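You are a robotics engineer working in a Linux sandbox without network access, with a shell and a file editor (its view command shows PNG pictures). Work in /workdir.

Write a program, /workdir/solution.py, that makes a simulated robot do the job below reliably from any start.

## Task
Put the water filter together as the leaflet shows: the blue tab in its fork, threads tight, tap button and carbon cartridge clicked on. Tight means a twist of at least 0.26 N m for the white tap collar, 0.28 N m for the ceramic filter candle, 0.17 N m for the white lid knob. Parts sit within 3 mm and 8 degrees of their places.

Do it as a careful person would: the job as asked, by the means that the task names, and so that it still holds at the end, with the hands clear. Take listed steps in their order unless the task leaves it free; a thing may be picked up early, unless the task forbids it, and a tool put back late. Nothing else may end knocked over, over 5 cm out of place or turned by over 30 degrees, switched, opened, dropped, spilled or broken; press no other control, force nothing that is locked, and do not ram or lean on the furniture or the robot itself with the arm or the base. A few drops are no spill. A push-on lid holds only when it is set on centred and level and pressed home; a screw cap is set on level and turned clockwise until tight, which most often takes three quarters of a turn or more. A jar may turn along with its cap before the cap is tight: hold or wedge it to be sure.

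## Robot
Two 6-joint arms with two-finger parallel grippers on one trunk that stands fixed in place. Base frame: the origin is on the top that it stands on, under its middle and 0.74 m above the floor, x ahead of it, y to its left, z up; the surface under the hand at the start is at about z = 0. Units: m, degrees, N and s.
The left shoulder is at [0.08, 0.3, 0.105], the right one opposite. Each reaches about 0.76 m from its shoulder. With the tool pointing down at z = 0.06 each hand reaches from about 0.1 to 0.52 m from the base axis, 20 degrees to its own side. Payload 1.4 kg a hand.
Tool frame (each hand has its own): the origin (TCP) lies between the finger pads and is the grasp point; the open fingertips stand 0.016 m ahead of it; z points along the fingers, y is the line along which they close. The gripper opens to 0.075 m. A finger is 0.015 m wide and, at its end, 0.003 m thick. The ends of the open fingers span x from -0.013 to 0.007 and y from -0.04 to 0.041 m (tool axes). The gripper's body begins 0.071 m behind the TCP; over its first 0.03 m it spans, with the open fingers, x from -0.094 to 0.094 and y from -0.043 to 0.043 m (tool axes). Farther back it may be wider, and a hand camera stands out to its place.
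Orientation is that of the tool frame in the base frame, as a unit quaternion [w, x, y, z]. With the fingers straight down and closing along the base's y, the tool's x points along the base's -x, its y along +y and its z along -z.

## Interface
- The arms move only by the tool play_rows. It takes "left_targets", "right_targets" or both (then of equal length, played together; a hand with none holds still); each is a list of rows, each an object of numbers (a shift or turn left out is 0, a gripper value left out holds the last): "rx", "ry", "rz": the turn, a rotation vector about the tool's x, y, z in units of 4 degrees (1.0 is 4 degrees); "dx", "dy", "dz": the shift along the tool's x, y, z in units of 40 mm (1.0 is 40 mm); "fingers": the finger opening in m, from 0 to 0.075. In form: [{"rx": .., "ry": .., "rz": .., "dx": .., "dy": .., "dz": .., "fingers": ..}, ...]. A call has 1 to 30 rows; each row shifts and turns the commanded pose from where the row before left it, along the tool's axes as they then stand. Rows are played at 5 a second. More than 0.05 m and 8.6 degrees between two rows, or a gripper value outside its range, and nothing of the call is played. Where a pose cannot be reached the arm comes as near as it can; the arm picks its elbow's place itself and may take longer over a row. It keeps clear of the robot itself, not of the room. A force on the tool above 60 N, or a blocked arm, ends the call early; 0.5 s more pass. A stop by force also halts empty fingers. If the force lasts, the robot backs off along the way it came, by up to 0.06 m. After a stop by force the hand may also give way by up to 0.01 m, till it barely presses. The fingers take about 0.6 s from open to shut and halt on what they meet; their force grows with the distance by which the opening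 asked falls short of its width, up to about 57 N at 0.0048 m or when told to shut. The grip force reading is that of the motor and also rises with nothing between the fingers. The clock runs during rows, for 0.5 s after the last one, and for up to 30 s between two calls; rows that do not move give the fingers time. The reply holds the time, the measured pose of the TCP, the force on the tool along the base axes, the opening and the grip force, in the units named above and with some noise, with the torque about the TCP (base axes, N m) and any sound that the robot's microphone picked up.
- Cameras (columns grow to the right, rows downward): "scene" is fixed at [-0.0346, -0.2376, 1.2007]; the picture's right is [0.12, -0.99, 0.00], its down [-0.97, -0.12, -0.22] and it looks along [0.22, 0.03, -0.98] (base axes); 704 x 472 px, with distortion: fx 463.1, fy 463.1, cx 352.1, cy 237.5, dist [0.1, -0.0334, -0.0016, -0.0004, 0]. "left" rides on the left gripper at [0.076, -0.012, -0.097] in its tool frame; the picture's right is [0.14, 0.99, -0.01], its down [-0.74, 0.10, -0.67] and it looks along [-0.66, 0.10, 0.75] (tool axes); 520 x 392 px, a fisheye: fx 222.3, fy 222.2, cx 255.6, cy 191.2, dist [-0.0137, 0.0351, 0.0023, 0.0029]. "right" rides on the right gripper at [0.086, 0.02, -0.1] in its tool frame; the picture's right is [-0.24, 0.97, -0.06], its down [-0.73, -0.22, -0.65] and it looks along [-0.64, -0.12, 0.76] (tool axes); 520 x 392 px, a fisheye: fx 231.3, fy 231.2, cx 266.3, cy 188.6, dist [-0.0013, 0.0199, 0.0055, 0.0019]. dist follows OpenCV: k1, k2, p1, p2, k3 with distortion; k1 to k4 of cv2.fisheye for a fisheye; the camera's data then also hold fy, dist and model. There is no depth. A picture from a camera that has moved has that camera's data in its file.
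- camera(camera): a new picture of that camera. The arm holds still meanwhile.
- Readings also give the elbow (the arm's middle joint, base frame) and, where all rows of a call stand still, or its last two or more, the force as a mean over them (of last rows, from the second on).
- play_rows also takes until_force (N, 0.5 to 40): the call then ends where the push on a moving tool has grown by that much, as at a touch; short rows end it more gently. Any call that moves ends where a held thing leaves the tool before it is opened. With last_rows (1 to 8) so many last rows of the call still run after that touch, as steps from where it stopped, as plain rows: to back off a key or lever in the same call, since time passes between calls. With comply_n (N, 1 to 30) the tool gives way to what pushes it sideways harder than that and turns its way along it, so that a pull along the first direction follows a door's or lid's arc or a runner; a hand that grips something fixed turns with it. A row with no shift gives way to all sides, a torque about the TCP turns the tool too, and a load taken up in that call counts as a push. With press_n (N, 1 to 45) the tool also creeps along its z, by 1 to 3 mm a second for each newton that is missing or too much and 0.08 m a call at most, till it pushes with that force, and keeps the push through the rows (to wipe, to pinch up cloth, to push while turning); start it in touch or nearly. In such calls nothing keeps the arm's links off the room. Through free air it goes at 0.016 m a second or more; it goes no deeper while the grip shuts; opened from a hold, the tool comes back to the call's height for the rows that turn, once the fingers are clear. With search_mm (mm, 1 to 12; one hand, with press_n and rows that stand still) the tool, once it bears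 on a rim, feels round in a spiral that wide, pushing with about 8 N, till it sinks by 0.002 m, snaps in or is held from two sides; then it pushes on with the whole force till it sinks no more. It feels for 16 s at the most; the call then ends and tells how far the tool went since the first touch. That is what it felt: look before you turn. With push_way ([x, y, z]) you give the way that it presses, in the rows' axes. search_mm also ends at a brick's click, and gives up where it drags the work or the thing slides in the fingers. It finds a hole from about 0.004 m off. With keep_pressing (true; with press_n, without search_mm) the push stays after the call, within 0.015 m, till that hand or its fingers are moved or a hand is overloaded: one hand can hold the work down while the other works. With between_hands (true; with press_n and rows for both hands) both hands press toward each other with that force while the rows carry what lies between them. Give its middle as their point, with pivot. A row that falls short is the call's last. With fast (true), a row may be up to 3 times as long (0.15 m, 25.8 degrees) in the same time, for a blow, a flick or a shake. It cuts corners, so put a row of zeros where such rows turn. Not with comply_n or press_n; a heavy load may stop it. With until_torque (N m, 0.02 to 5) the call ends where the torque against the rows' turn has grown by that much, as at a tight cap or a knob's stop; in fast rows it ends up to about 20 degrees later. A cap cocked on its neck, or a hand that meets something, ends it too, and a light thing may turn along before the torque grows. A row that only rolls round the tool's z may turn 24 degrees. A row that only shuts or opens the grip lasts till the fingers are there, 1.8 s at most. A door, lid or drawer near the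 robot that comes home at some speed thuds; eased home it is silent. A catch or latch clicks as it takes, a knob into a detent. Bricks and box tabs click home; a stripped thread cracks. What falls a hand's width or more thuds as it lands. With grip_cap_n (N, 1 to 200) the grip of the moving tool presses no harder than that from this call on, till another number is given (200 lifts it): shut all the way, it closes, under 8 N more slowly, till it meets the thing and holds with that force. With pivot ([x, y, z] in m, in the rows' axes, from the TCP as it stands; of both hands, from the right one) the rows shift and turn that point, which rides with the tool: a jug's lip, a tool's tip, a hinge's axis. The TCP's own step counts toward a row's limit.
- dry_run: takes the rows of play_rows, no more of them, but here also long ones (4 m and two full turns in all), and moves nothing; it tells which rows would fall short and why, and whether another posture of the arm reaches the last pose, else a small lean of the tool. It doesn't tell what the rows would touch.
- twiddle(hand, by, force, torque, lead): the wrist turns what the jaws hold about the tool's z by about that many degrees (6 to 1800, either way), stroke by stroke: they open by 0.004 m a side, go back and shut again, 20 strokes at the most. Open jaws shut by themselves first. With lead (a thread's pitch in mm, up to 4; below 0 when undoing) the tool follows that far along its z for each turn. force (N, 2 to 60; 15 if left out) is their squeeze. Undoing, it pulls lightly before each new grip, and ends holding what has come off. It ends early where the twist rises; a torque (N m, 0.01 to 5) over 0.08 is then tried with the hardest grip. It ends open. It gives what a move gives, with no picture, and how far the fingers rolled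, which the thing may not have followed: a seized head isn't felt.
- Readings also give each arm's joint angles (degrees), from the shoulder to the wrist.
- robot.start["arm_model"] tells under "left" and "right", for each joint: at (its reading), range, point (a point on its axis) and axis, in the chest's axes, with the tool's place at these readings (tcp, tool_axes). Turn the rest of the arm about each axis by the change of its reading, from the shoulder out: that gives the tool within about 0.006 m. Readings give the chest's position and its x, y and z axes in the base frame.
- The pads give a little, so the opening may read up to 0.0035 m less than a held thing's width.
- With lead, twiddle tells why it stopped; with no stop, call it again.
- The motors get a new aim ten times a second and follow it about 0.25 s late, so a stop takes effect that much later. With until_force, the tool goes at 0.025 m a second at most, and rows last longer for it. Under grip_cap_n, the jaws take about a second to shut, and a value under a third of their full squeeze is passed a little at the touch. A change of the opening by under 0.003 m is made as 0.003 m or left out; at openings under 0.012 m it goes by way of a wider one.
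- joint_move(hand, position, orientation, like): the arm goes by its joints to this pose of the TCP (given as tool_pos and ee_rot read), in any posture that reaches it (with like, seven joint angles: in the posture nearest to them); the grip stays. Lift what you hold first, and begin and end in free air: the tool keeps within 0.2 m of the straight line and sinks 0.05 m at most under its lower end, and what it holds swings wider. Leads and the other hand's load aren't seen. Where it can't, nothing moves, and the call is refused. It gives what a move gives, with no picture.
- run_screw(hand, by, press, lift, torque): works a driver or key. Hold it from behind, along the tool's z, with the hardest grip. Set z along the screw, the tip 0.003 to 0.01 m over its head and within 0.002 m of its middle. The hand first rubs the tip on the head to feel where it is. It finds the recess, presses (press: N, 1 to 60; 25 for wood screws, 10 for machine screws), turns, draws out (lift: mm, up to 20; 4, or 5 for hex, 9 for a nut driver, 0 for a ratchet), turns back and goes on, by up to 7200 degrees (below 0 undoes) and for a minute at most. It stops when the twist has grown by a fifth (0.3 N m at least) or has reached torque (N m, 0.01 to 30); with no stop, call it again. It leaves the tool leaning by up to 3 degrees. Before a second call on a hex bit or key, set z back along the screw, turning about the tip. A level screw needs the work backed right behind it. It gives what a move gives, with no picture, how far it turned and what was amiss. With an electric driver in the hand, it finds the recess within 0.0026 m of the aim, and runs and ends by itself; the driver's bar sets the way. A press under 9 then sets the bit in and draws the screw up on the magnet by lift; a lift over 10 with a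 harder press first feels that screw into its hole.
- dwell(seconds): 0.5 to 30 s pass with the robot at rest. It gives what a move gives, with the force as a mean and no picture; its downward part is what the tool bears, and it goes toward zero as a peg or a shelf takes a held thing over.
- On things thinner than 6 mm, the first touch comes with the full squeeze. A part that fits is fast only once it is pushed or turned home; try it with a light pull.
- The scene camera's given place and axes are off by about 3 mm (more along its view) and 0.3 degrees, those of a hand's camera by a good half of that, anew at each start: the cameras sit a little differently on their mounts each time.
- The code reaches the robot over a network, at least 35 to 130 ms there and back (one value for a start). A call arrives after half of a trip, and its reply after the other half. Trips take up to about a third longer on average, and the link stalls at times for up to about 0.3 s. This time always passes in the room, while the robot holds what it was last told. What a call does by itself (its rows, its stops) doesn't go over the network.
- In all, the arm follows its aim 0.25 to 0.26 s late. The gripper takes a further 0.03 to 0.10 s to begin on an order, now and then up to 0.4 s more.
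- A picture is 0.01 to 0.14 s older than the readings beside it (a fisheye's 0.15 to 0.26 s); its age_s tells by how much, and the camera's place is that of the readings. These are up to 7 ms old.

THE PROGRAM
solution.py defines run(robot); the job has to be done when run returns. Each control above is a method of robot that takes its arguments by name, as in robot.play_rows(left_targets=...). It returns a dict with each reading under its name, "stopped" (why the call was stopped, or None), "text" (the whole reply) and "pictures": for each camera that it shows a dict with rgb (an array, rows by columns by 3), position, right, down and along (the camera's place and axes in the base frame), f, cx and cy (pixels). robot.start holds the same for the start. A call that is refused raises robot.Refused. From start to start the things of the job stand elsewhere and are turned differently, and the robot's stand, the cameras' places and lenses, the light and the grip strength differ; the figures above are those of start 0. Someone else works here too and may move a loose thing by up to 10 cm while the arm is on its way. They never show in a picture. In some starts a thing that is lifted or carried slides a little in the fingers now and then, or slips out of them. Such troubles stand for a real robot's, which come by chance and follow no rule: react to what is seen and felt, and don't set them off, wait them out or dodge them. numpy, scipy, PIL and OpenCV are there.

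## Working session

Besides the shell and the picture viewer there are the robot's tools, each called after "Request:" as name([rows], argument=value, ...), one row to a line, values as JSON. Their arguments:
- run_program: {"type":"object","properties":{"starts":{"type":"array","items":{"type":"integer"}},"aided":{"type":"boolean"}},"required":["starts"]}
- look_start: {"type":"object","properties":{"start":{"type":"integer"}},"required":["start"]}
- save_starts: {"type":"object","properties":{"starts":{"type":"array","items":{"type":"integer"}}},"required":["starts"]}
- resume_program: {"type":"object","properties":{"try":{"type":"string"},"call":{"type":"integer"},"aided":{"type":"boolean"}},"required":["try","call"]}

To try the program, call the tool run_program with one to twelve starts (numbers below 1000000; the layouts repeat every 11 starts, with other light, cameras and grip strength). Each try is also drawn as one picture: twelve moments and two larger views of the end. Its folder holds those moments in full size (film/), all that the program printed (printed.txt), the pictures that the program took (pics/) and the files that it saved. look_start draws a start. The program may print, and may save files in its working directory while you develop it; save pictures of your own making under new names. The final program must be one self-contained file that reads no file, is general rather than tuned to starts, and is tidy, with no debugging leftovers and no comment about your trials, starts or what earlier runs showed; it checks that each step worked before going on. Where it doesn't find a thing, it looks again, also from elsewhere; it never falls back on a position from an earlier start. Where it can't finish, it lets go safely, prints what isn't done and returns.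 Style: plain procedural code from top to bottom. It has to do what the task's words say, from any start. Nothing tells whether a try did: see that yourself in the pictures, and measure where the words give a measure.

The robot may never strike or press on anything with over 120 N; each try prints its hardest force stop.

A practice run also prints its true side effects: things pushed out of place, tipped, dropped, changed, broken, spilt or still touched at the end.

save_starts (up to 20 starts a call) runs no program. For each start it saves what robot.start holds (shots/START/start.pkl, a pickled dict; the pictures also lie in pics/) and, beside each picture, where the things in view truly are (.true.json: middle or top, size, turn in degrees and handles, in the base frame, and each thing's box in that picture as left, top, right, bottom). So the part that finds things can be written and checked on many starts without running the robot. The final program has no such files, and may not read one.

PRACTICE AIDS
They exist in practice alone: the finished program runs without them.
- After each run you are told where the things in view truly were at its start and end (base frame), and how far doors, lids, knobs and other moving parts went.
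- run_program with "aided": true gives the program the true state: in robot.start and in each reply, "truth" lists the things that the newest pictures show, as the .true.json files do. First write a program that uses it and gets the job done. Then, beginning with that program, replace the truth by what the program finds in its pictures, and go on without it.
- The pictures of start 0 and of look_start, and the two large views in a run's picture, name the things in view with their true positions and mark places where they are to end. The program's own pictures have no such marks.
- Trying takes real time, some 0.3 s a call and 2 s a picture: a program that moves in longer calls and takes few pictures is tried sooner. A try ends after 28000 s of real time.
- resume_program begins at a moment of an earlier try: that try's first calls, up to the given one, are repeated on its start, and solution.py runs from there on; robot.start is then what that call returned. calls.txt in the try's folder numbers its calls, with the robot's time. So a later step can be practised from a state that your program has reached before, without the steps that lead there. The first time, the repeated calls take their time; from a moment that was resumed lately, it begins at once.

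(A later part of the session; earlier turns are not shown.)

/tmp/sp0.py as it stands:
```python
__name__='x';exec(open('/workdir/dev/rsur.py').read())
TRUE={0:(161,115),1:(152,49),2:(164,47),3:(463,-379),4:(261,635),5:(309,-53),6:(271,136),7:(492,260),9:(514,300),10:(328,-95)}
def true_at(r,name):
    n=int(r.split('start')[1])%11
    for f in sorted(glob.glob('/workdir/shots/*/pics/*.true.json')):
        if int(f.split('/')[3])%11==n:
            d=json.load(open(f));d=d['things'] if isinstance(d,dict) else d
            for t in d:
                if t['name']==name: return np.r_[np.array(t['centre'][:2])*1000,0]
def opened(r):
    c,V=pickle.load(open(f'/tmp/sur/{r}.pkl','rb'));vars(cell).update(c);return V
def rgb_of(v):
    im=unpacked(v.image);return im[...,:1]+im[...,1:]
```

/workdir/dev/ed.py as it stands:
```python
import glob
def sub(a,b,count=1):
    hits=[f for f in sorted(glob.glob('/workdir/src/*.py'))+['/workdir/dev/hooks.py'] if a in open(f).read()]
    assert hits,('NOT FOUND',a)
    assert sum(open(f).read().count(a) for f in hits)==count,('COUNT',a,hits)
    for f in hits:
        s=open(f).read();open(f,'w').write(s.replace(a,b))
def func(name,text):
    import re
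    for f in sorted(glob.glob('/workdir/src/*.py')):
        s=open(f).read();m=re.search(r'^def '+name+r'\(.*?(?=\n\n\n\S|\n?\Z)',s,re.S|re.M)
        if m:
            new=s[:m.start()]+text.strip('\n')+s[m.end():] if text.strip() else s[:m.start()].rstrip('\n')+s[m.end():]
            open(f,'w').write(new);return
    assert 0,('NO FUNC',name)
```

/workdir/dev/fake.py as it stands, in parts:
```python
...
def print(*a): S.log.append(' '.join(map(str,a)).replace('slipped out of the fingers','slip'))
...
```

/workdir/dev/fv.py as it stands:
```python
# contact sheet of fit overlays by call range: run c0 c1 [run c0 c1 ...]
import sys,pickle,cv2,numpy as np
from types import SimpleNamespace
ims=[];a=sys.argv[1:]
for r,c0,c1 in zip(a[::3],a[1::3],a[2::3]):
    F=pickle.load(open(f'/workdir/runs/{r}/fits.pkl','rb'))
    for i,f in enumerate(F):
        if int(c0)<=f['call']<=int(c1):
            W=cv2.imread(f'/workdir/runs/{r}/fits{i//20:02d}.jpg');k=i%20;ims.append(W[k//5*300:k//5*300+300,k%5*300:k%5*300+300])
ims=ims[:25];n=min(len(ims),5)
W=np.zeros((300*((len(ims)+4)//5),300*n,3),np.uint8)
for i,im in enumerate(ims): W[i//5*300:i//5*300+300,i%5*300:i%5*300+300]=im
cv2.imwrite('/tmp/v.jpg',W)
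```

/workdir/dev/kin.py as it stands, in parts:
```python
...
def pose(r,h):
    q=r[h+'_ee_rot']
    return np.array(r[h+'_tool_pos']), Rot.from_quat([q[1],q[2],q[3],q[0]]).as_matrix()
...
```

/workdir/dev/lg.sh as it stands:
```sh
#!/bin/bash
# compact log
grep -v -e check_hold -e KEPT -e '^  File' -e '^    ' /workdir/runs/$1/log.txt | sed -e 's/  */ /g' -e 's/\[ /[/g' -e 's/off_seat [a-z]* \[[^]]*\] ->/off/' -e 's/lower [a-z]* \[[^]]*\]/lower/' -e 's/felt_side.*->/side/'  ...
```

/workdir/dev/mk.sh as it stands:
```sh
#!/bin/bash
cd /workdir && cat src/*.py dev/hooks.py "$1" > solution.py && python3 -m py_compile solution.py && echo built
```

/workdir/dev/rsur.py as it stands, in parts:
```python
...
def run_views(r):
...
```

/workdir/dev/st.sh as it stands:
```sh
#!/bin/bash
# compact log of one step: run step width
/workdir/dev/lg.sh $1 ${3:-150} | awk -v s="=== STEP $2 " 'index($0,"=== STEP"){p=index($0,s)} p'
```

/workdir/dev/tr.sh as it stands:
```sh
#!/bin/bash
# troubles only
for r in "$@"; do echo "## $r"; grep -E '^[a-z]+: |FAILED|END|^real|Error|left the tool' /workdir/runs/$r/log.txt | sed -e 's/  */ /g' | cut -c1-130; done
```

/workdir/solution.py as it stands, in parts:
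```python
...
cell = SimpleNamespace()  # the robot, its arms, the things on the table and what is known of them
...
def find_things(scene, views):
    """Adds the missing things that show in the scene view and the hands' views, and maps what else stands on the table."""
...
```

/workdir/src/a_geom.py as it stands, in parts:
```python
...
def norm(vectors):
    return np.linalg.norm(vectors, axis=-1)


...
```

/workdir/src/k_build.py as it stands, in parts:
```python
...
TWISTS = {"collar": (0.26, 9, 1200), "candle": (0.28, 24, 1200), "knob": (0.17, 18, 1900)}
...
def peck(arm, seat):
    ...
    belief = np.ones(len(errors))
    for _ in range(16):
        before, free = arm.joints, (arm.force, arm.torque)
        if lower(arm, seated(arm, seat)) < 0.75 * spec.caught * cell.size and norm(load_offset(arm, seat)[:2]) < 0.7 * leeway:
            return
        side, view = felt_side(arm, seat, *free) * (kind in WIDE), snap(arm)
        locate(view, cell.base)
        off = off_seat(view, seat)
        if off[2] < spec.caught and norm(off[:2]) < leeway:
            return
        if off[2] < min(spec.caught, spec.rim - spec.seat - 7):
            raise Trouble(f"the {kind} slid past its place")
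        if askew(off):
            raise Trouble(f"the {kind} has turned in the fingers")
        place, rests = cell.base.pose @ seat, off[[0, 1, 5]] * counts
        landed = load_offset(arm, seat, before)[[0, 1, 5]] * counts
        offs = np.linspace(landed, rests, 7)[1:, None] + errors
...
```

```bash
cd /workdir; grep -h -B2 -A2 ">>" runs/075_start60/log.txt runs/075_start66/log.txt | grep -v "torque\|click" | grep -B2 -A2 ">>" | cut -c1-220 | head -40; grep -h ">>" runs/075_start*/log.txt | sed -e 's/^\[[0-9|]*\] //' -e 's/[0-9.]\+/N/g' | sort | uniq -c | sort -rn | cut -c1-200
```

```text
[386|672] best_hand fn (8 14 20 28 36 44) (0 23) 9 False -> (left 20 90.0 0.0)
[392|678] lower left [268.8 257.6 119.1] 5 -> 0.5 F[ 0.8 -0.4  3.8] T[0.03, 0.04, 0.06] o6.0 z119.6
[393|678]   >> heard: snap | heard=snap
[393|680]   bear 20 0 moved [-0.5  0.  -3.3] [ 0.1  0.1 -0.1] F[-2.2  0.2 16.5] T[-0.02, 0.07, 0.03] o6.0 z116.3 [-0.  1.  1. -0.  0. -0.]
[396|682] seat_check left button [   0.  -124.1  104. ] -> [-0.4 -0.  -0.2  0.2  0.1  0. ]
--
[448|760]   bear 20 0 moved [-0.6  0.6 -3.4] [0.3 0.5 0.1] F[-0.2  0.2 18.4] T[0.01, -0.04, 0.03] o4.9 z106.4 [ 0.  1.  1.  3. -0.  0.]
[449|762]   bear 28 0 moved [-2.2  0.2 -5.4] [0.  0.3 0. ] F[ 0.9 -0.2 23.6] T[-0.02, -0.06, 0.02] o4.9 z101.0 [ 0.  1.  1.  4. -0.  0.]
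[450|762]   >> heard: snap | stopped in row 5 (left hand): the force on the tool passed its limit at 60 N (the readings are from after the stop); the commanded pose is now the measured one | heard=snap
[450|763]   bear 35 0 moved [-0.7  0.8  1.9] [-0.1 -0.3 -0. ] F[ 0.5  0.1 34.9] T[-0.02, -0.01, -0.02] o4.7 z102.9 0.0
[454|766] seat_check left carbon [ 0.   0.  76.6] -> [ 0.3 -0.1 -0.1 -1.2 -1.4  0. ]
--
[465|761] lower left [ 284.  -191.   139.2] 5 -> 0.5 F[ 1.  -2.1  4.2] T[0.07, 0.0, 0.0] o6.3 z139.7
[466|763]   bear 20 0 moved [-0.4  4.5 -6.7] [1.4 0.4 0.1] F[-4.   3.3 20.4] T[0.0, 0.07, 0.01] o6.3 z133.2 [-0.  2.  1.  7.  2. -1.]
[467|763]   >> heard: snap | heard=snap
[467|765]   bear 28 0 moved [-0.3  2.  -9.1] [ 1.1  0.3 -0. ] F[-4.8  0.6 23.9] T[-0.01, 0.02, 0.01] o6.3 z124.1 [-0.  2.  2. 10.  3. -1.]
[470|767] seat_check left button [   0.  -124.1  104. ] -> [-0.3  0.   0.1  0.3 -1.  -0. ]
--
[525|853]   bear 28 0 moved [-3.2 -1.2 -5.7] [-0.4  1.2 -0.1] F[ 1.3  0.3 23.7] T[0.07, -0.15, -0.04] o6.9 z120.8 [ 0.  2.  1.  5. -0. -0.]
[526|855]   bear 35 0 moved [-0.8 -0.5 -2.9] [-0.  -0.1  0.1] F[-0.5 -0.3 32.6] T[0.04, -0.2, 0.04] o6.9 z117.9 [ 0.  2.  2.  5. -0.  0.]
[527|855]   >> heard: snap | stopped in row 2 (right hand): the force on the tool passed its limit at 60 N (the readings are from after the stop); the commanded pose is now the measured one | heard=snap
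[527|856]   bear 42 0 moved [0.4 0.1 4.4] [ 0.4 -0.5 -0. ] F[-3.6 -1.4 13.9] T[0.0, -0.03, -0.02] o6.9 z122.3 0.0
[531|859] seat_check right carbon [ 0.   0.  76.6] -> [ 0.2 -0.  -0.  -0.2 -2.2  0. ]
     31   >> stopped in row N (left hand): the torque grew by the amount asked; the commanded pose is now the measured one
     30   >> stopped in row N (right hand): the torque grew by the amount asked; the commanded pose is now the measured one
     16   >> heard: snap | heard=snap
      5   >> stopped in row N (left hand): the held thing left the tool; the commanded pose is now the measured one
      3   >> right hand out of reach, approached as far as the arm can: row N (row N: the arm would meet the robot's body; short by N m and N degrees)
      1   >> right hand would fall short: row N, N, N (row N: the arm would meet the robot's body; short by N m and N degrees; no clear posture reaches the last pose from here; it does with the tool t
      1   >> right hand would fall short: row N, N, N (row N: the arm would meet the robot's body; short by N m and N degrees; another posture of the arm reaches the last pose)
      1   >> left hand would fall short: row N, N, N, N, N, N, N, N, N, N, N, N, N, N, N, N, N, N, N, N, N (row N: the arm would meet the robot's body; short by N m and N degrees; another posture of t
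      1   >> left hand would fall short: row N, N (row N: the arm would meet the robot's body; short by N m and N degrees; no clear posture reaches the last pose from here; it does with the tool turne
      1   >> left hand would fall short: row N (row N: the arm would meet the robot's body; short by N m and N degrees; no clear posture reaches the last pose from here; it does with the tool turned b
      1   >> heard: thud, thud | heard=thud, thud
      1   >> heard: snap | stopped in row N (right hand): the force on the tool passed its limit at N N (the readings are from after the stop); the commanded pose is now the measured one | heard=snap
      1   >> heard: snap | stopped in row N (left hand): the force on the tool passed its limit at N N (the readings are from after the stop); the commanded pose is now the measured one | heard=snap
```

```bash
cd /workdir; dev/st.sh 075_start65 0 190 | sed -n 8,22p | cut -c1-190; dev/tr.sh 075_start64 075_start62; grep -h -B3 -A6 "thud" runs/075_start*/log.txt | cut -c1-200 | head -24; grep -l "out of reach" runs/075_start*/log.txt
```

```text
[105|166] set_down left [200. 660. -1.6] 70.0 -> None
[105|166] next_carry seal [241.8 227. 65.6] -> (seal[200. 659. -2.] plan(left w0 t20 70>60 sFalse m33) None)
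[117|179] calibrate left -> None base est [357.5 247.9 -2. ] -80.3 size 0.942 true [336. 236. 58.] tilt 0 yaw -80.0 [-0.003, 0.118]
[120|184] examine view seal[200. 659. -1.] [199.6 658.6 -1.5] 15 -> None
seal: the seal is not where it was seen
[205|287] survey -> view missing []
[205|287] next_carry seal [242.4 228.2 65.4] -> (seal[197. 734. -2.] plan(left w0 t20 70>60 sFalse m33) None)
[210|299] examine view seal[196. 736. -2.] [195.5 735.7 -1.9] 5 -> fit(0.93 v0.0 l0)
[211|299] go_above seal[196. 736. -2.] plan(left w0 t20 70>60 sFalse m33) -> True
[214|307] lower 3 -> 7.1 F[0.8 1.1 4.8] T[0.05, 0.14, 0.03] o44.2 z16.1
[215|310] grip left seal 0 -> None F[-0.4 -1.2 3.2] T[0.02, 0.03, 0.04] o16.9 z15.8
[219|316] off [-0.7 -1. 31.3 0.3 -0.5 0.2]
[221|319] off [-1.1 1.1 24.3 0.6 0.4 -0.3]
[223|321] off [0.7 0.6 21.2 -0.3 -0.1 0.1]
[225|323] off [0. 0.4 22.5 0.6 0.2 -0.1]
## 075_start64
seal: the seal did not sit well
spindle: the spindle lay where no hand could grip it
spindle: the spindle lay where no hand could grip it
spindle: no spindle is to be seen
spindle: the spindle is not where it was seen
[423|711] FAILED spindle Trouble('the spindle could not be fitted')
[499|816] >> stopped in row 1 (left hand): the held thing left the tool; the commanded pose is now the measured one
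deck: the deck slipped out of the fingers
washer: the washer does not show in the fingers
candle: the fingers missed the candle
[1447|2528] END failed ['spindle']
real 4749 MB 377 cpu 605 {'play_rows': [510, 1155, 1659], 'dry_run': [218, 163, 0], 'camera': [334, 189, 0], 'play_rows+press': [1
## 075_start62
spindle: the spindle is not where it was seen
spindle: the spindle is not where it was seen
spindle: the spindle is not where it was seen
spindle: the spindle is not where it was seen
[482|679] FAILED spindle Trouble('the spindle could not be fitted')
[1203|2091] END failed ['spindle']
real 4578 MB 362 cpu 431 {'play_rows': [433, 1143, 1382], 'dry_run': [190, 112, 0], 'camera': [280, 177, 0], 'play_rows+press': [1
[881|1420] IN by readings [ 3.2 -2.2 11.2 -1.6 -1.3  0.8]
[882|1421]   bear 7 0 moved [ 0.3 -0.7 -2. ] [-0.  -0.2 -0.1] F[ 0.8  1.5 11.1] T[-0.11, 0.07, -0.1] o35.6 z192.2 
[883|1423]   bear 7 -30.0 moved [-0.2  0.4  0.4] [ -1.7   0.9 -30.3] F[1.5 0.4 7.8] T[-0.05, 0.08, 0.04] o35.6 z192.7 
[884|1423]   >> heard: thud, thud | heard=thud, thud
[885|1426] KEPT p8.pkl
[885|1426] best_hand fn [20. 24. 28. 32. 36. 40. 44. 48. 52. 56. 60. 64. 68.] (0 20) 41.4 True -> (right 68.0 -170.0 70.0)
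[888|1428]   part 0.18 [-0.1  0.5 -9.3 -5.7 -4.5] base [336.  236.6  -5.8] -96.4 [([336.0, 226.0, 123.0], -96.0)]
candle: the fingers missed the candle
[899|1447] survey -> view missing ['candle']
[899|1447] best_hand fn (20 32 44 56 68) (0) 45 True -> (left 56 130.0 100.0)
runs/075_start68/log.txt
```

```bash
cd /workdir; grep -n -B14 -A22 "thud" runs/075_start64/log.txt | cut -d: -f2- | sed -e 's/  */ /g' | cut -c1-210; grep -n '"candle"\|"collar"\|"knob"' src/i_plan.py | head; sed -n '/^def part/,/^PARTS/p' src/i_plan.py
```

```text
441-[872|1407] off_seat view [ 22.6 39.1 138. ] -> [ 2.6 3.2 29. 0.9 0.1 -0.4]
442-[874|1409] check_hold view -> fit(0.57 v1.3 l1) slid [ 0.9 0.9 -0.6 0.9 -0. 0. ]
443-[874|1409] off_seat view [ 22.6 39.1 138. ] -> [-1.4 2.6 20.5 1. 0.3 0.3]
444-[876|1412] check_hold view -> fit(0.56 v1.2 l1) slid [ 0.9 0.6 -0.6 0.7 -0.1 0. ]
445-[876|1412] off_seat view [ 22.6 39.1 138. ] -> [ 1.6 -1. 24.5 -0.9 -0.4 0. ]
446-[878|1415] check_hold view -> fit(0.57 v1.2 l1) slid [ 0.7 0.9 -0.7 0.7 0.1 0. ]
447-[878|1415] off_seat view [ 22.6 39.1 138. ] -> [-0.2 -0.2 17. 0.5 0.2 -0.4]
448-[880|1420] lower right [374.2 203.7 183.6] -> 9.6 F[1. 0.8 3.9] T[0.01, 0.03, 0.0] o35.6 z193.2
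449-[880|1420] felt_side right [ 22.6 39.1 138. ] [2. 1.6 0.9] [-0. 0. -0.] -> [ 0. -0.5]
450-[881|1420] check_hold view -> fit(0.58 v1.4 l2) slid [ 0.9 1. -0.6 0.9 0. 0. ]
451-[881|1420] off_seat view [ 22.6 39.1 138. ] -> [ 3.2 -2.2 11.2 -1.6 -1.3 0.8]
452-[881|1420] IN by readings [ 3.2 -2.2 11.2 -1.6 -1.3 0.8]
453-[882|1421] bear 7 0 moved [ 0.3 -0.7 -2. ] [-0. -0.2 -0.1] F[ 0.8 1.5 11.1] T[-0.11, 0.07, -0.1] o35.6 z192.2 
454-[883|1423] bear 7 -30.0 moved [-0.2 0.4 0.4] [ -1.7 0.9 -30.3] F[1.5 0.4 7.8] T[-0.05, 0.08, 0.04] o35.6 z192.7 
[884|1423] >> heard: thud, thud | heard=thud, thud
456-[885|1426] KEPT p8.pkl
457-[885|1426] best_hand fn [20. 24. 28. 32. 36. 40. 44. 48. 52. 56. 60. 64. 68.] (0 20) 41.4 True -> (right 68.0 -170.0 70.0)
458-[888|1428] part 0.18 [-0.1 0.5 -9.3 -5.7 -4.5] base [336. 236.6 -5.8] -96.4 [([336.0, 226.0, 123.0], -96.0)]
 the fingers missed the candle
460-[899|1447] survey -> view missing ['candle']
461-[899|1447] best_hand fn (20 32 44 56 68) (0) 45 True -> (left 56 130.0 100.0)
462-[904|1455] seat_check left candle [ 22.6 39.1 138. ] -> None
463-[907|1461] seat_check left candle [ 22.6 39.1 138. ] -> None
464-[912|1470] survey -> view missing ['candle']
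465-[917|1480] look_at [420. 172. -5.8] -> view
466-[917|1480] examine view candle [420. 172. -5.8] 11 -> fit(0.39 v2.9 l90)
467-[917|1480] examine view candle [460. 112. -5.8] 11 -> fit(0.58 v3.9 l90)
468-[922|1496] look_at [499.6 126.9 -5.8] -> view
469-[922|1496] examine view candle [499.6 126.9 -5.8] 5 -> fit(0.74 v0.8 l90)
470-[922|1496] search candle view -> None [('candle[452. 216. 12.]', 90), ('candle[489. 85. 12.]', 90)] true [(array([502., 129., 10.]), 90, -15.0, [-0.014, 0.035])]
471-[922|1496] next_carry candle [371.2 211. 127.4] -> (candle[452. 216. 12.] plan(right w156 t137 24>0 sFalse m-18) [ 491.7 -171.7 12.4])
472-[927|1517] examine view candle[430. 211. 12.] [447.4 170. -6.1] 5 -> fit(0.69 v1.0 l90)
473-[927|1517] go_above candle[430. 211. 12.] plan(right w156 t137 24>0 sFalse m-18) -> False
474-[927|1517] next_carry candle [371.2 211. 127.4] -> (candle[430. 211. 12.] plan(right w180 t137 12>0 sFalse m3) [460. -35.2 12.3])
475-[930|1532] examine view candle[433. 210. 12.] [449.7 168.4 -6.1] 5 -> fit(0.74 v1.1 l90)
476-[931|1532] go_above candle[433. 210. 12.] plan(right w180 t137 12>0 sFalse m3) -> True
477-[936|1541] grip right candle 0 -> None F[ 0.4 0.3 -0.1] T[-0.04, -0.06, 0.02] o35.6 z17.4
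16:    "collar": part(77.8, 113.4, 16.3, 11, 10, 31.6, (0, 20, 40), 40),
22:    "candle": part(138, 154.2, 13, 55, 4, 37.4, (58, 64, 86), 40),
28:    "knob": part(269.8, 281.2, 11, 21, 8, 34.6, (28, 45, 60), 40),
201:            stand_up = lies(thing.pose) and kind not in ("spindle", "candle")
252:    if kind in ("seal", "spindle", "collar", "button"):
254:    if kind in ("washer", "candle", "sleeve"):
def part(seat, rim, caught, height, depth, width, tilts, squeeze, aside=0.0):
    """seat: its height in the filter; rim: the height that it has to clear on its way down; caught: it has gone
    in when it is this near its seat. The fingers pinch it at this height, depth beyond the tool's point, where it
    has this width, with this squeeze, so far aside of its axis; tilts: the hand's least, best and greatest tilt."""
    return SimpleNamespace(seat=seat, rim=rim, caught=caught, height=height, depth=depth, width=width, squeeze=squeeze,
                           tilts=np.arange(tilts[0], tilts[2] + 1.0, 4), tilt=tilts[1], aside=aside, flat=height < 5)


PARTS = {
```

```bash
cd /workdir; for r in runs/075_start* runs/074_start*; do for s in 10 11 12; do dev/st.sh $(basename $r) $s 140 2>/dev/null | grep "IN by" | sed -e 's/.*\[\(.*\)\]/\1/' | awk -v r=$(basename $r) '{printf "%s:%.1f/%.1f ", substr(r,10), sqrt($1*$1+$2*$2), $3}'; done; done; echo; grep -c felt_side runs/075_start*/log.txt | tr '\n' ' '; python3 dev/fv.py 075_start64 878 889
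```

```text
60:0.9/9.5 60:1.3/7.6 60:2.1/6.8 61:2.6/6.1 61:1.5/7.1 61:0.5/6.6 62:1.3/8.8 62:1.7/9.9 62:1.4/9.2 64:0.5/9.6 64:3.9/11.2 64:1.9/10.1 64:0.7/10.0 65:1.9/7.1 65:0.5/7.8 65:0.9/8.0 66:1.9/6.6 66:2.1/6.9 66:2.0/6.9 67:0.9/8.1 67:0.9/7.7 67:0.8/7.3 68:0.6/10.1 68:0.8/6.6 68:1.8/7.1 69:1.2/7.4 69:2.3/7.6 69:1.6/7.8 70:1.0/8.0 70:1.5/7.4 70:2.5/6.3 39:0.4/6.8 39:0.7/9.4 39:1.9/7.0 42:1.7/8.9 42:1.0/10.5 42:2.7/9.8 44:1.1/7.2 44:0.5/7.4 44:0.8/6.8 45:2.3/7.9 45:1.0/7.5 45:1.2/11.1 46:0.3/7.0 46:2.1/7.0 46:1.8/9.4 49:0.4/7.5 49:2.6/7.0 49:0.8/8.1 52:0.1/8.8 52:0.4/8.6 52:1.7/8.0 
runs/075_start60/log.txt:5 runs/075_start61/log.txt:3 runs/075_start62/log.txt:1 runs/075_start64/log.txt:8 runs/075_start65/log.txt:3 runs/075_start66/log.txt:7 runs/075_start67/log.txt:1 runs/075_start68/log.txt:22 runs/075_start69/log.txt:1 runs/075_start70/log.txt:4 
```

View /tmp/v.jpg

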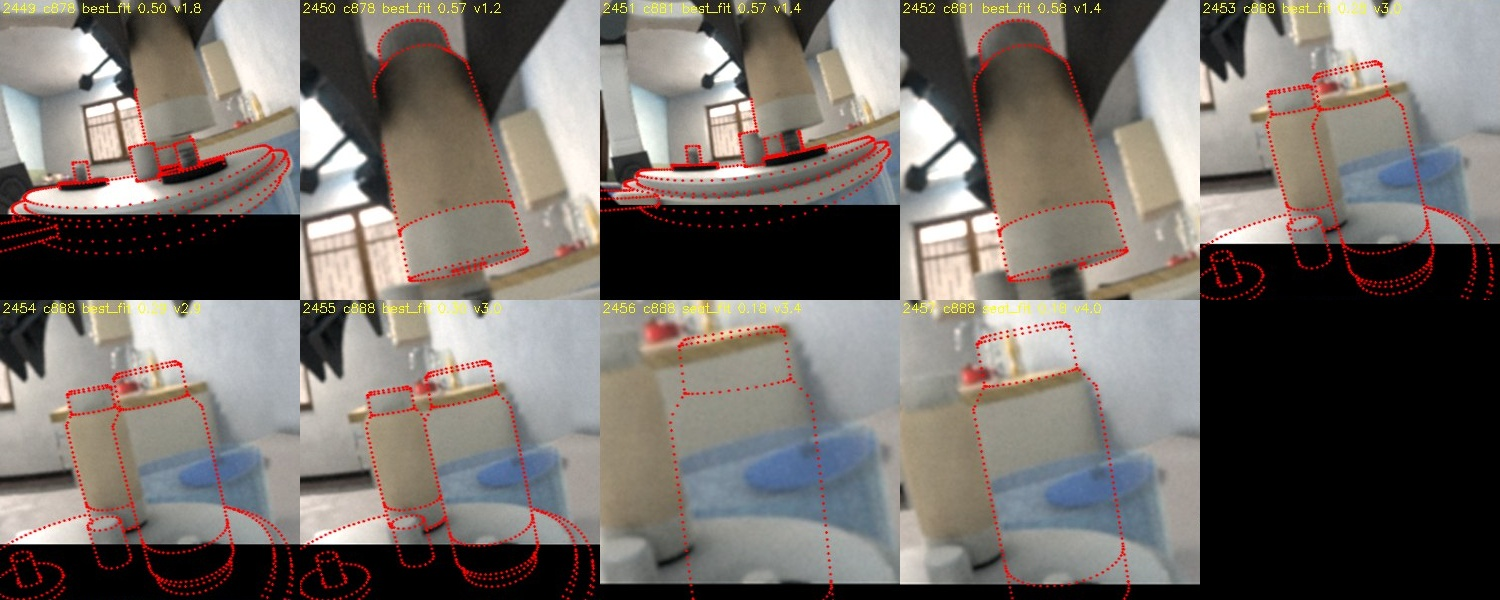

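```bash
cd /workdir; for s in 2 18 3 5; do echo "step $s"; for r in runs/075_start* runs/074_start*; do dev/st.sh $(basename $r) $s 140 2>/dev/null | grep -B1 "IN by" | awk -v r=$(basename $r) '/IN by/{sub(/.*\[/,"");printf "%s:%.1f/%.1f%s ", substr(r,10), sqrt($1*$1+$2*$2), $3, (p~/lower/?"":"v")} {p=$0}'; done; echo; done; grep -n "out of reach" runs/075_start68/log.txt | cut -c1-260; awk '/=== STEP/{s=$0} /felt_side/{c[s]++} END{for(k in c) print k, c[k]}' runs/075_start68/log.txt;  awk '/=== STEP/{s=$0} /out of reach/{print s}' runs/075_start68/log.txt
```

```text
step 2
60:1.9/8.0 61:0.1/4.0 65:1.0/6.8 66:1.5/5.6 67:2.1/6.0 68:2.6/6.0v 69:0.7/4.7 70:1.3/5.3 39:1.0/4.5 42:3.3/5.6v 44:0.9/11.0 45:2.1/7.5 46:2.8/6.2v 49:1.8/7.7 52:1.2/11.2 
step 18
60:0.2/9.6v 61:1.2/4.1v 62:0.3/4.1 64:1.5/3.8 65:1.7/3.9 66:1.0/3.7 67:1.1/3.3 68:1.4/4.3 69:0.6/3.1 70:1.9/3.2 42:2.0/3.8 44:0.9/3.0 45:2.8/4.5 49:1.4/2.9 52:1.4/3.9 
step 3
60:1.1/1.7 61:0.4/2.7 65:0.4/0.5 66:0.3/1.4 67:0.4/0.5 68:0.9/1.8 69:0.8/0.2 70:0.9/0.5 39:0.6/0.4 42:0.7/1.9 44:1.8/0.8 45:1.2/0.1 46:0.7/1.7 49:1.1/1.4 52:0.8/1.5 
step 5
60:0.9/4.9 61:0.8/6.8 62:1.1/6.4 64:0.1/11.0v 65:1.4/9.3v 66:0.3/6.7 67:0.8/6.9 68:0.7/11.3v 69:0.7/7.1 70:0.9/9.1v 39:0.6/6.6 42:0.4/6.8 44:0.9/5.9 45:0.6/7.3 46:0.7/10.9v 46:0.8/-3.0 46:0.6/-2.6 49:0.6/6.4 52:0.5/7.2 
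552:[926|1596]   >> right hand out of reach, approached as far as the arm can: row 1 (row 1: the arm would meet the robot's body; short by 0.004 m and 0.0 degrees)
553:[927|1596]   >> right hand out of reach, approached as far as the arm can: row 1 (row 1: the arm would meet the robot's body; short by 0.004 m and 0.0 degrees)
554:[928|1597]   >> right hand out of reach, approached as far as the arm can: row 1 (row 1: the arm would meet the robot's body; short by 0.003 m and 0.0 degrees)
[363|617] === STEP 3 ('button', 0) 4
[584|926] === STEP 10 ('candle', 0) 1
[480|775] === STEP 6 ('deck', 0) 2
[163|236] === STEP 1 ('spindle', 0) 2
[440|720] === STEP 5 ('carbon', 0) 1
[211|310] === STEP 2 ('collar', 0) 12
[916|1576] === STEP 15 ('sleeve', 2)
[916|1576] === STEP 15 ('sleeve', 2)
[916|1576] === STEP 15 ('sleeve', 2)
```

```bash
cd /workdir; cat > /tmp/e1.py <<'E'
exec(open('/workdir/dev/ed.py').read())
sub('''        if off[2] < spec.caught and norm(off[:2]) < leeway:''','''        if off[2] + norm(off[:2]) * (kind in TWISTS) < spec.caught and norm(off[:2]) < leeway:''')
E
python3 /tmp/e1.py; dev/st.sh 075_start68 2 150 | grep -v "felt_side\|bear" | cut -c1-150 | head -42;  dev/st.sh 075_start68 15 170 | cut -c1-170 | head -20
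```

```text
[211|310] === STEP 2 ('collar', 0)
[211|310] next_carry collar [275.1 76.5 68.4] -> (collar[94. 422. -1.] plan(left w0 t-20 70>-50 sFalse m25) [140. 60. -0.9])
[214|321] examine view collar[93. 418. -1.] [93.3 418.2 -1. ] 5 -> fit(0.92 v0.1 l0)
[217|323] >> left hand would fall short: row 1, 2 (row 1: the arm would meet the robot's body; short by 0.004 m and 0.0 degrees; no clear posture reac
[217|323] go_above collar[93. 418. -1.] plan(left w0 t-20 70>-50 sFalse m25) -> False
[217|323] next_carry collar [275.1 76.5 68.4] -> (collar[93. 418. -1.] plan(left w0 t-32 70>-110 sFalse m25) [220. 140. -1.1])
[220|330] examine view collar[93. 418. -1.] [92.9 417.9 -1. ] 5 -> fit(0.97 v0.1 l0)
[221|330] go_above collar[93. 418. -1.] plan(left w0 t-32 70>-110 sFalse m25) -> True
[224|336] grip left collar 0 -> None F[-0. 0.6 0.3] T[-0.01, 0.01, -0.01] o26.9 z18.7
[231|357] lower -> 16.8 F[0.1 -0.9 5.6] T[-0.06, 0.01, 0.01] o26.9 z19.5
[234|359] set_down left [220. 140. -1.1] -110.0 -> None
[234|359] next_carry collar [275.1 76.5 68.4] -> (collar[221. 143. -1.] plan(left w0 t40 -70>130 s120.0 m25) None)
[237|364] examine view collar[219. 144. -1.] [219.3 144.2 -1. ] 5 -> fit(0.66 v0.1 l0)
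[238|364] go_above collar[219. 144. -1.] plan(left w0 t40 -70>130 s120.0 m25) -> True
[240|369] grip left collar 0 -> None F[0.1 0.1 0.4] T[0.01, 0.02, 0.0] o27.4 z18.7
[244|375] off [-3.1 -2.2 49.7 -0. 0.8 -0.2]
[246|377] off [1.2 0.5 45.4 -0.1 0.1 0.1]
[248|380] off [0.3 0.2 38.3 -0. -0.4 -0. ]
[250|388] lower -> 17.5 F[-1.3 -0.8 6. ] T[0.0, 0.07, -0.01] o27.4 z106.4
[250|388] side [-0.4 0.1]
[251|388] off [2.2 0.2 20.2 -0.1 -0.9 -0.2]
[254|396] lower -> 17.0 F[-1.8 -0.7 6. ] T[0.03, 0.09, 0.01] o27.4 z105.9
[254|396] side [-0.2 0.1]
[255|396] off [-0. -0.3 19.2 -0.4 -0.5 -0.5]
[258|404] lower -> 17.1 F[-1.1 -2. 5.3] T[0.05, 0.05, 0.01] o27.4 z106.0
[258|404] side [0. 0.4]
[259|404] off [-0.6 1.1 19.1 -0.3 -0.8 -0.3]
[262|412] lower -> 17.8 F[-2.3 0.1 5.3] T[0.04, -0.04, -0.03] o27.4 z106.7
[262|412] side [0.1 -0. ]
[263|412] off [0.3 -0.9 20.1 -0. -0.5 -0.2]
[266|420] lower -> 15.9 F[-1.6 -0.5 4.7] T[0.05, -0.02, 0.0] o27.4 z104.8
[266|420] side [0.5 0.3]
[267|420] off [-2.2 -0.2 17.9 -0.1 -0.6 -0.3]
[270|429] lower -> 18.1 F[-1. 0.8 5.1] T[0.02, 0.06, 0.0] o27.4 z107.0
[270|429] side [-0.2 0. ]
[271|429] off [2.3 2.3 20.4 -0.4 -1.2 -0.3]
[274|437] lower -> 17.3 F[-1.5 -1.2 5.1] T[0.06, -0.01, 0.0] o27.4 z106.2
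[274|437] side [0.3 0.2]
[275|437] off [-0.9 -1.8 19.4 -0. -0.5 -0.4]
[278|446] lower -> 16.4 F[-2.2 -0.2 5. ] T[0.02, -0.01, 0.01] o27.4 z105.3
[278|446] side [0.2 -0.1]
[279|446] off [-0.7 1. 18.5 -0.4 -0.6 -0.4]
[916|1576] === STEP 15 ('sleeve', 2)
[916|1576] next_carry sleeve [343.2 54.4 116.4] -> (sleeve[111. 190. -1.] plan(right w0 t44 130>160 sFalse m33) None)
[921|1590] examine view sleeve[106. 187. -1.] [105.6 187.3 -0.9] 5 -> fit(0.75 v0.0 l0)
[924|1594] go_above sleeve[105. 187. -1.] plan(right w0 t44 130>160 sFalse m33) -> True
[926|1596] >> right hand out of reach, approached as far as the arm can: row 1 (row 1: the arm would meet the robot's body; short by 0.004 m and 0.0 degrees)
[927|1596] >> right hand out of reach, approached as far as the arm can: row 1 (row 1: the arm would meet the robot's body; short by 0.004 m and 0.0 degrees)
[928|1597] >> right hand out of reach, approached as far as the arm can: row 1 (row 1: the arm would meet the robot's body; short by 0.003 m and 0.0 degrees)
[929|1601] grip right sleeve 0 -> None F[0.2 0.2 0.8] T[-0.04, -0.08, -0.02] o40.3 z56.8
[933|1605] off [-2.7 2. 114.2 0. 0.1 -0.1]
[935|1608] off [-0.5 -1.3 106.1 0.1 0.5 -0. ]
[937|1610] off [0.9 1.1 104.8 0.1 -0. 0. ]
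[939|1613] off [0.5 0.4 103.9 0.2 0.1 -0.2]
[942|1624] lower -> 0.6 F[-2.7 -3. 4.9] T[0.06, -0.1, 0.01] o40.3 z175.5
[942|1624] IN by readings [1.2 0.9 0.7 0.2 -0.4 -0. ]
[945|1626] seat_check right sleeve [22.6 -39.1 131.3] -> [-0.6 0. 1.7 -0.1 -0.2 0. ]
[945|1626] base est [381.7 65.1 -1. ] -104.7 size 0.894 true [358. 62. 55.] tilt 0 yaw -104.0 [-0.003, 0.113] [(([344., 54., 148.]), 0, 61.0, [0.116, 0.179]), (([393., 10
```

```bash
cd /workdir; cat exp/full.py; cat /tmp/x2.py | head -20; sed -i 's/ATTEMPTS *= *4/ATTEMPTS=5/' exp/full.py; dev/mk.sh exp/full.py; python3 -c "import ast;ast.parse(open('/workdir/solution.py').read());print('ok')"; timeout 280 python3 dev/fake.py "[3]" "exec(open('/tmp/x2.py').read())" 2>&1 | tail -4; cat > /tmp/q1.py <<'E'
exec(open('/tmp/sp0.py').read())
r='075_start64';V,known=run_views(r);t=time.time();find_things(V[0],V[1:]);print(time.time()-t,[(it.kind,it.pose[:2,3].round().tolist()) for it in cell.things])
E
python3 /tmp/q1.py
```

```text
def experiment(robot):
    import traceback
    begin(robot);failed=[]
    for i,(kind,stud) in enumerate(STEPS):
        if kind in('collar','button') and 'spindle' in failed or kind=='button' and 'collar' in failed or kind=='carbon' and 'mineral' in failed: continue
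        try: steps(i,i+1)
        except Exception as e:
            failed.append(kind);P('FAILED',kind,repr(e))
            if not isinstance(e,Trouble): traceback.print_exc(file=sys.stdout)
            if kind in WIDE or len(failed)>3: break
            if any(a.load for a in cell.arms): recover(kind)
            else:
                for a in cell.arms: set_fingers(a,60);rise(a,50)
            cell.loose=None;show_on_filter()
    P('END failed',failed)
    for arm in cell.arms: park(arm)
ATTEMPTS=4;DEV.more=False
_way_to=way_to
def way_to(arm,goal,opening,nearer=0):
    if nearer: S.log.append(f"near{nearer}");return _way_to(arm,goal,opening,nearer)
    try: return _way_to(arm,goal,opening)
    except Trouble:
        os.makedirs('/tmp/ways',exist_ok=True);n=len(os.listdir('/tmp/ways'))
        pickle.dump(({k:v for k,v in vars(cell).items() if k not in('robot','reply')},arm.name,goal,opening,callers()[1][:4]),open(f'/tmp/ways/{seed}_{S.step}_{n}.pkl','wb'));raise
built
ok
3 L53 ok 39s candle: the candle slip; fell [463. 183.] 0; moved candle[441. 169.] | washer:lower/peck/put_in/place:hand:base=-2
113.35402750968933 [('base', [336.0, 236.0]), ('lid', [514.0, 686.0]), ('deck', [437.0, 3.0]), ('tank', [412.0, 428.0]), ('sleeve', [266.0, -110.0]), ('sleeve', [573.0, -153.0]), ('sleeve', [1.0, 432.0]), ('washer', [154.0, -40.0]), ('washer', [90.0, -143.0]), ('washer', [133.0, 77.0]), ('button', [262.0, 378.0]), ('candle', [348.0, -194.0]), ('candle', [221.0, 6.0]), ('candle', [452.0, 216.0]), ('collar', [179.0, 518.0]), ('seal', [502.0, 276.0]), ('knob', [74.0, 620.0]), ('mineral', [253.0, 498.0]), ('carbon', [158.0, 626.0]), ('spindle', [510.0, 304.0])]
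```

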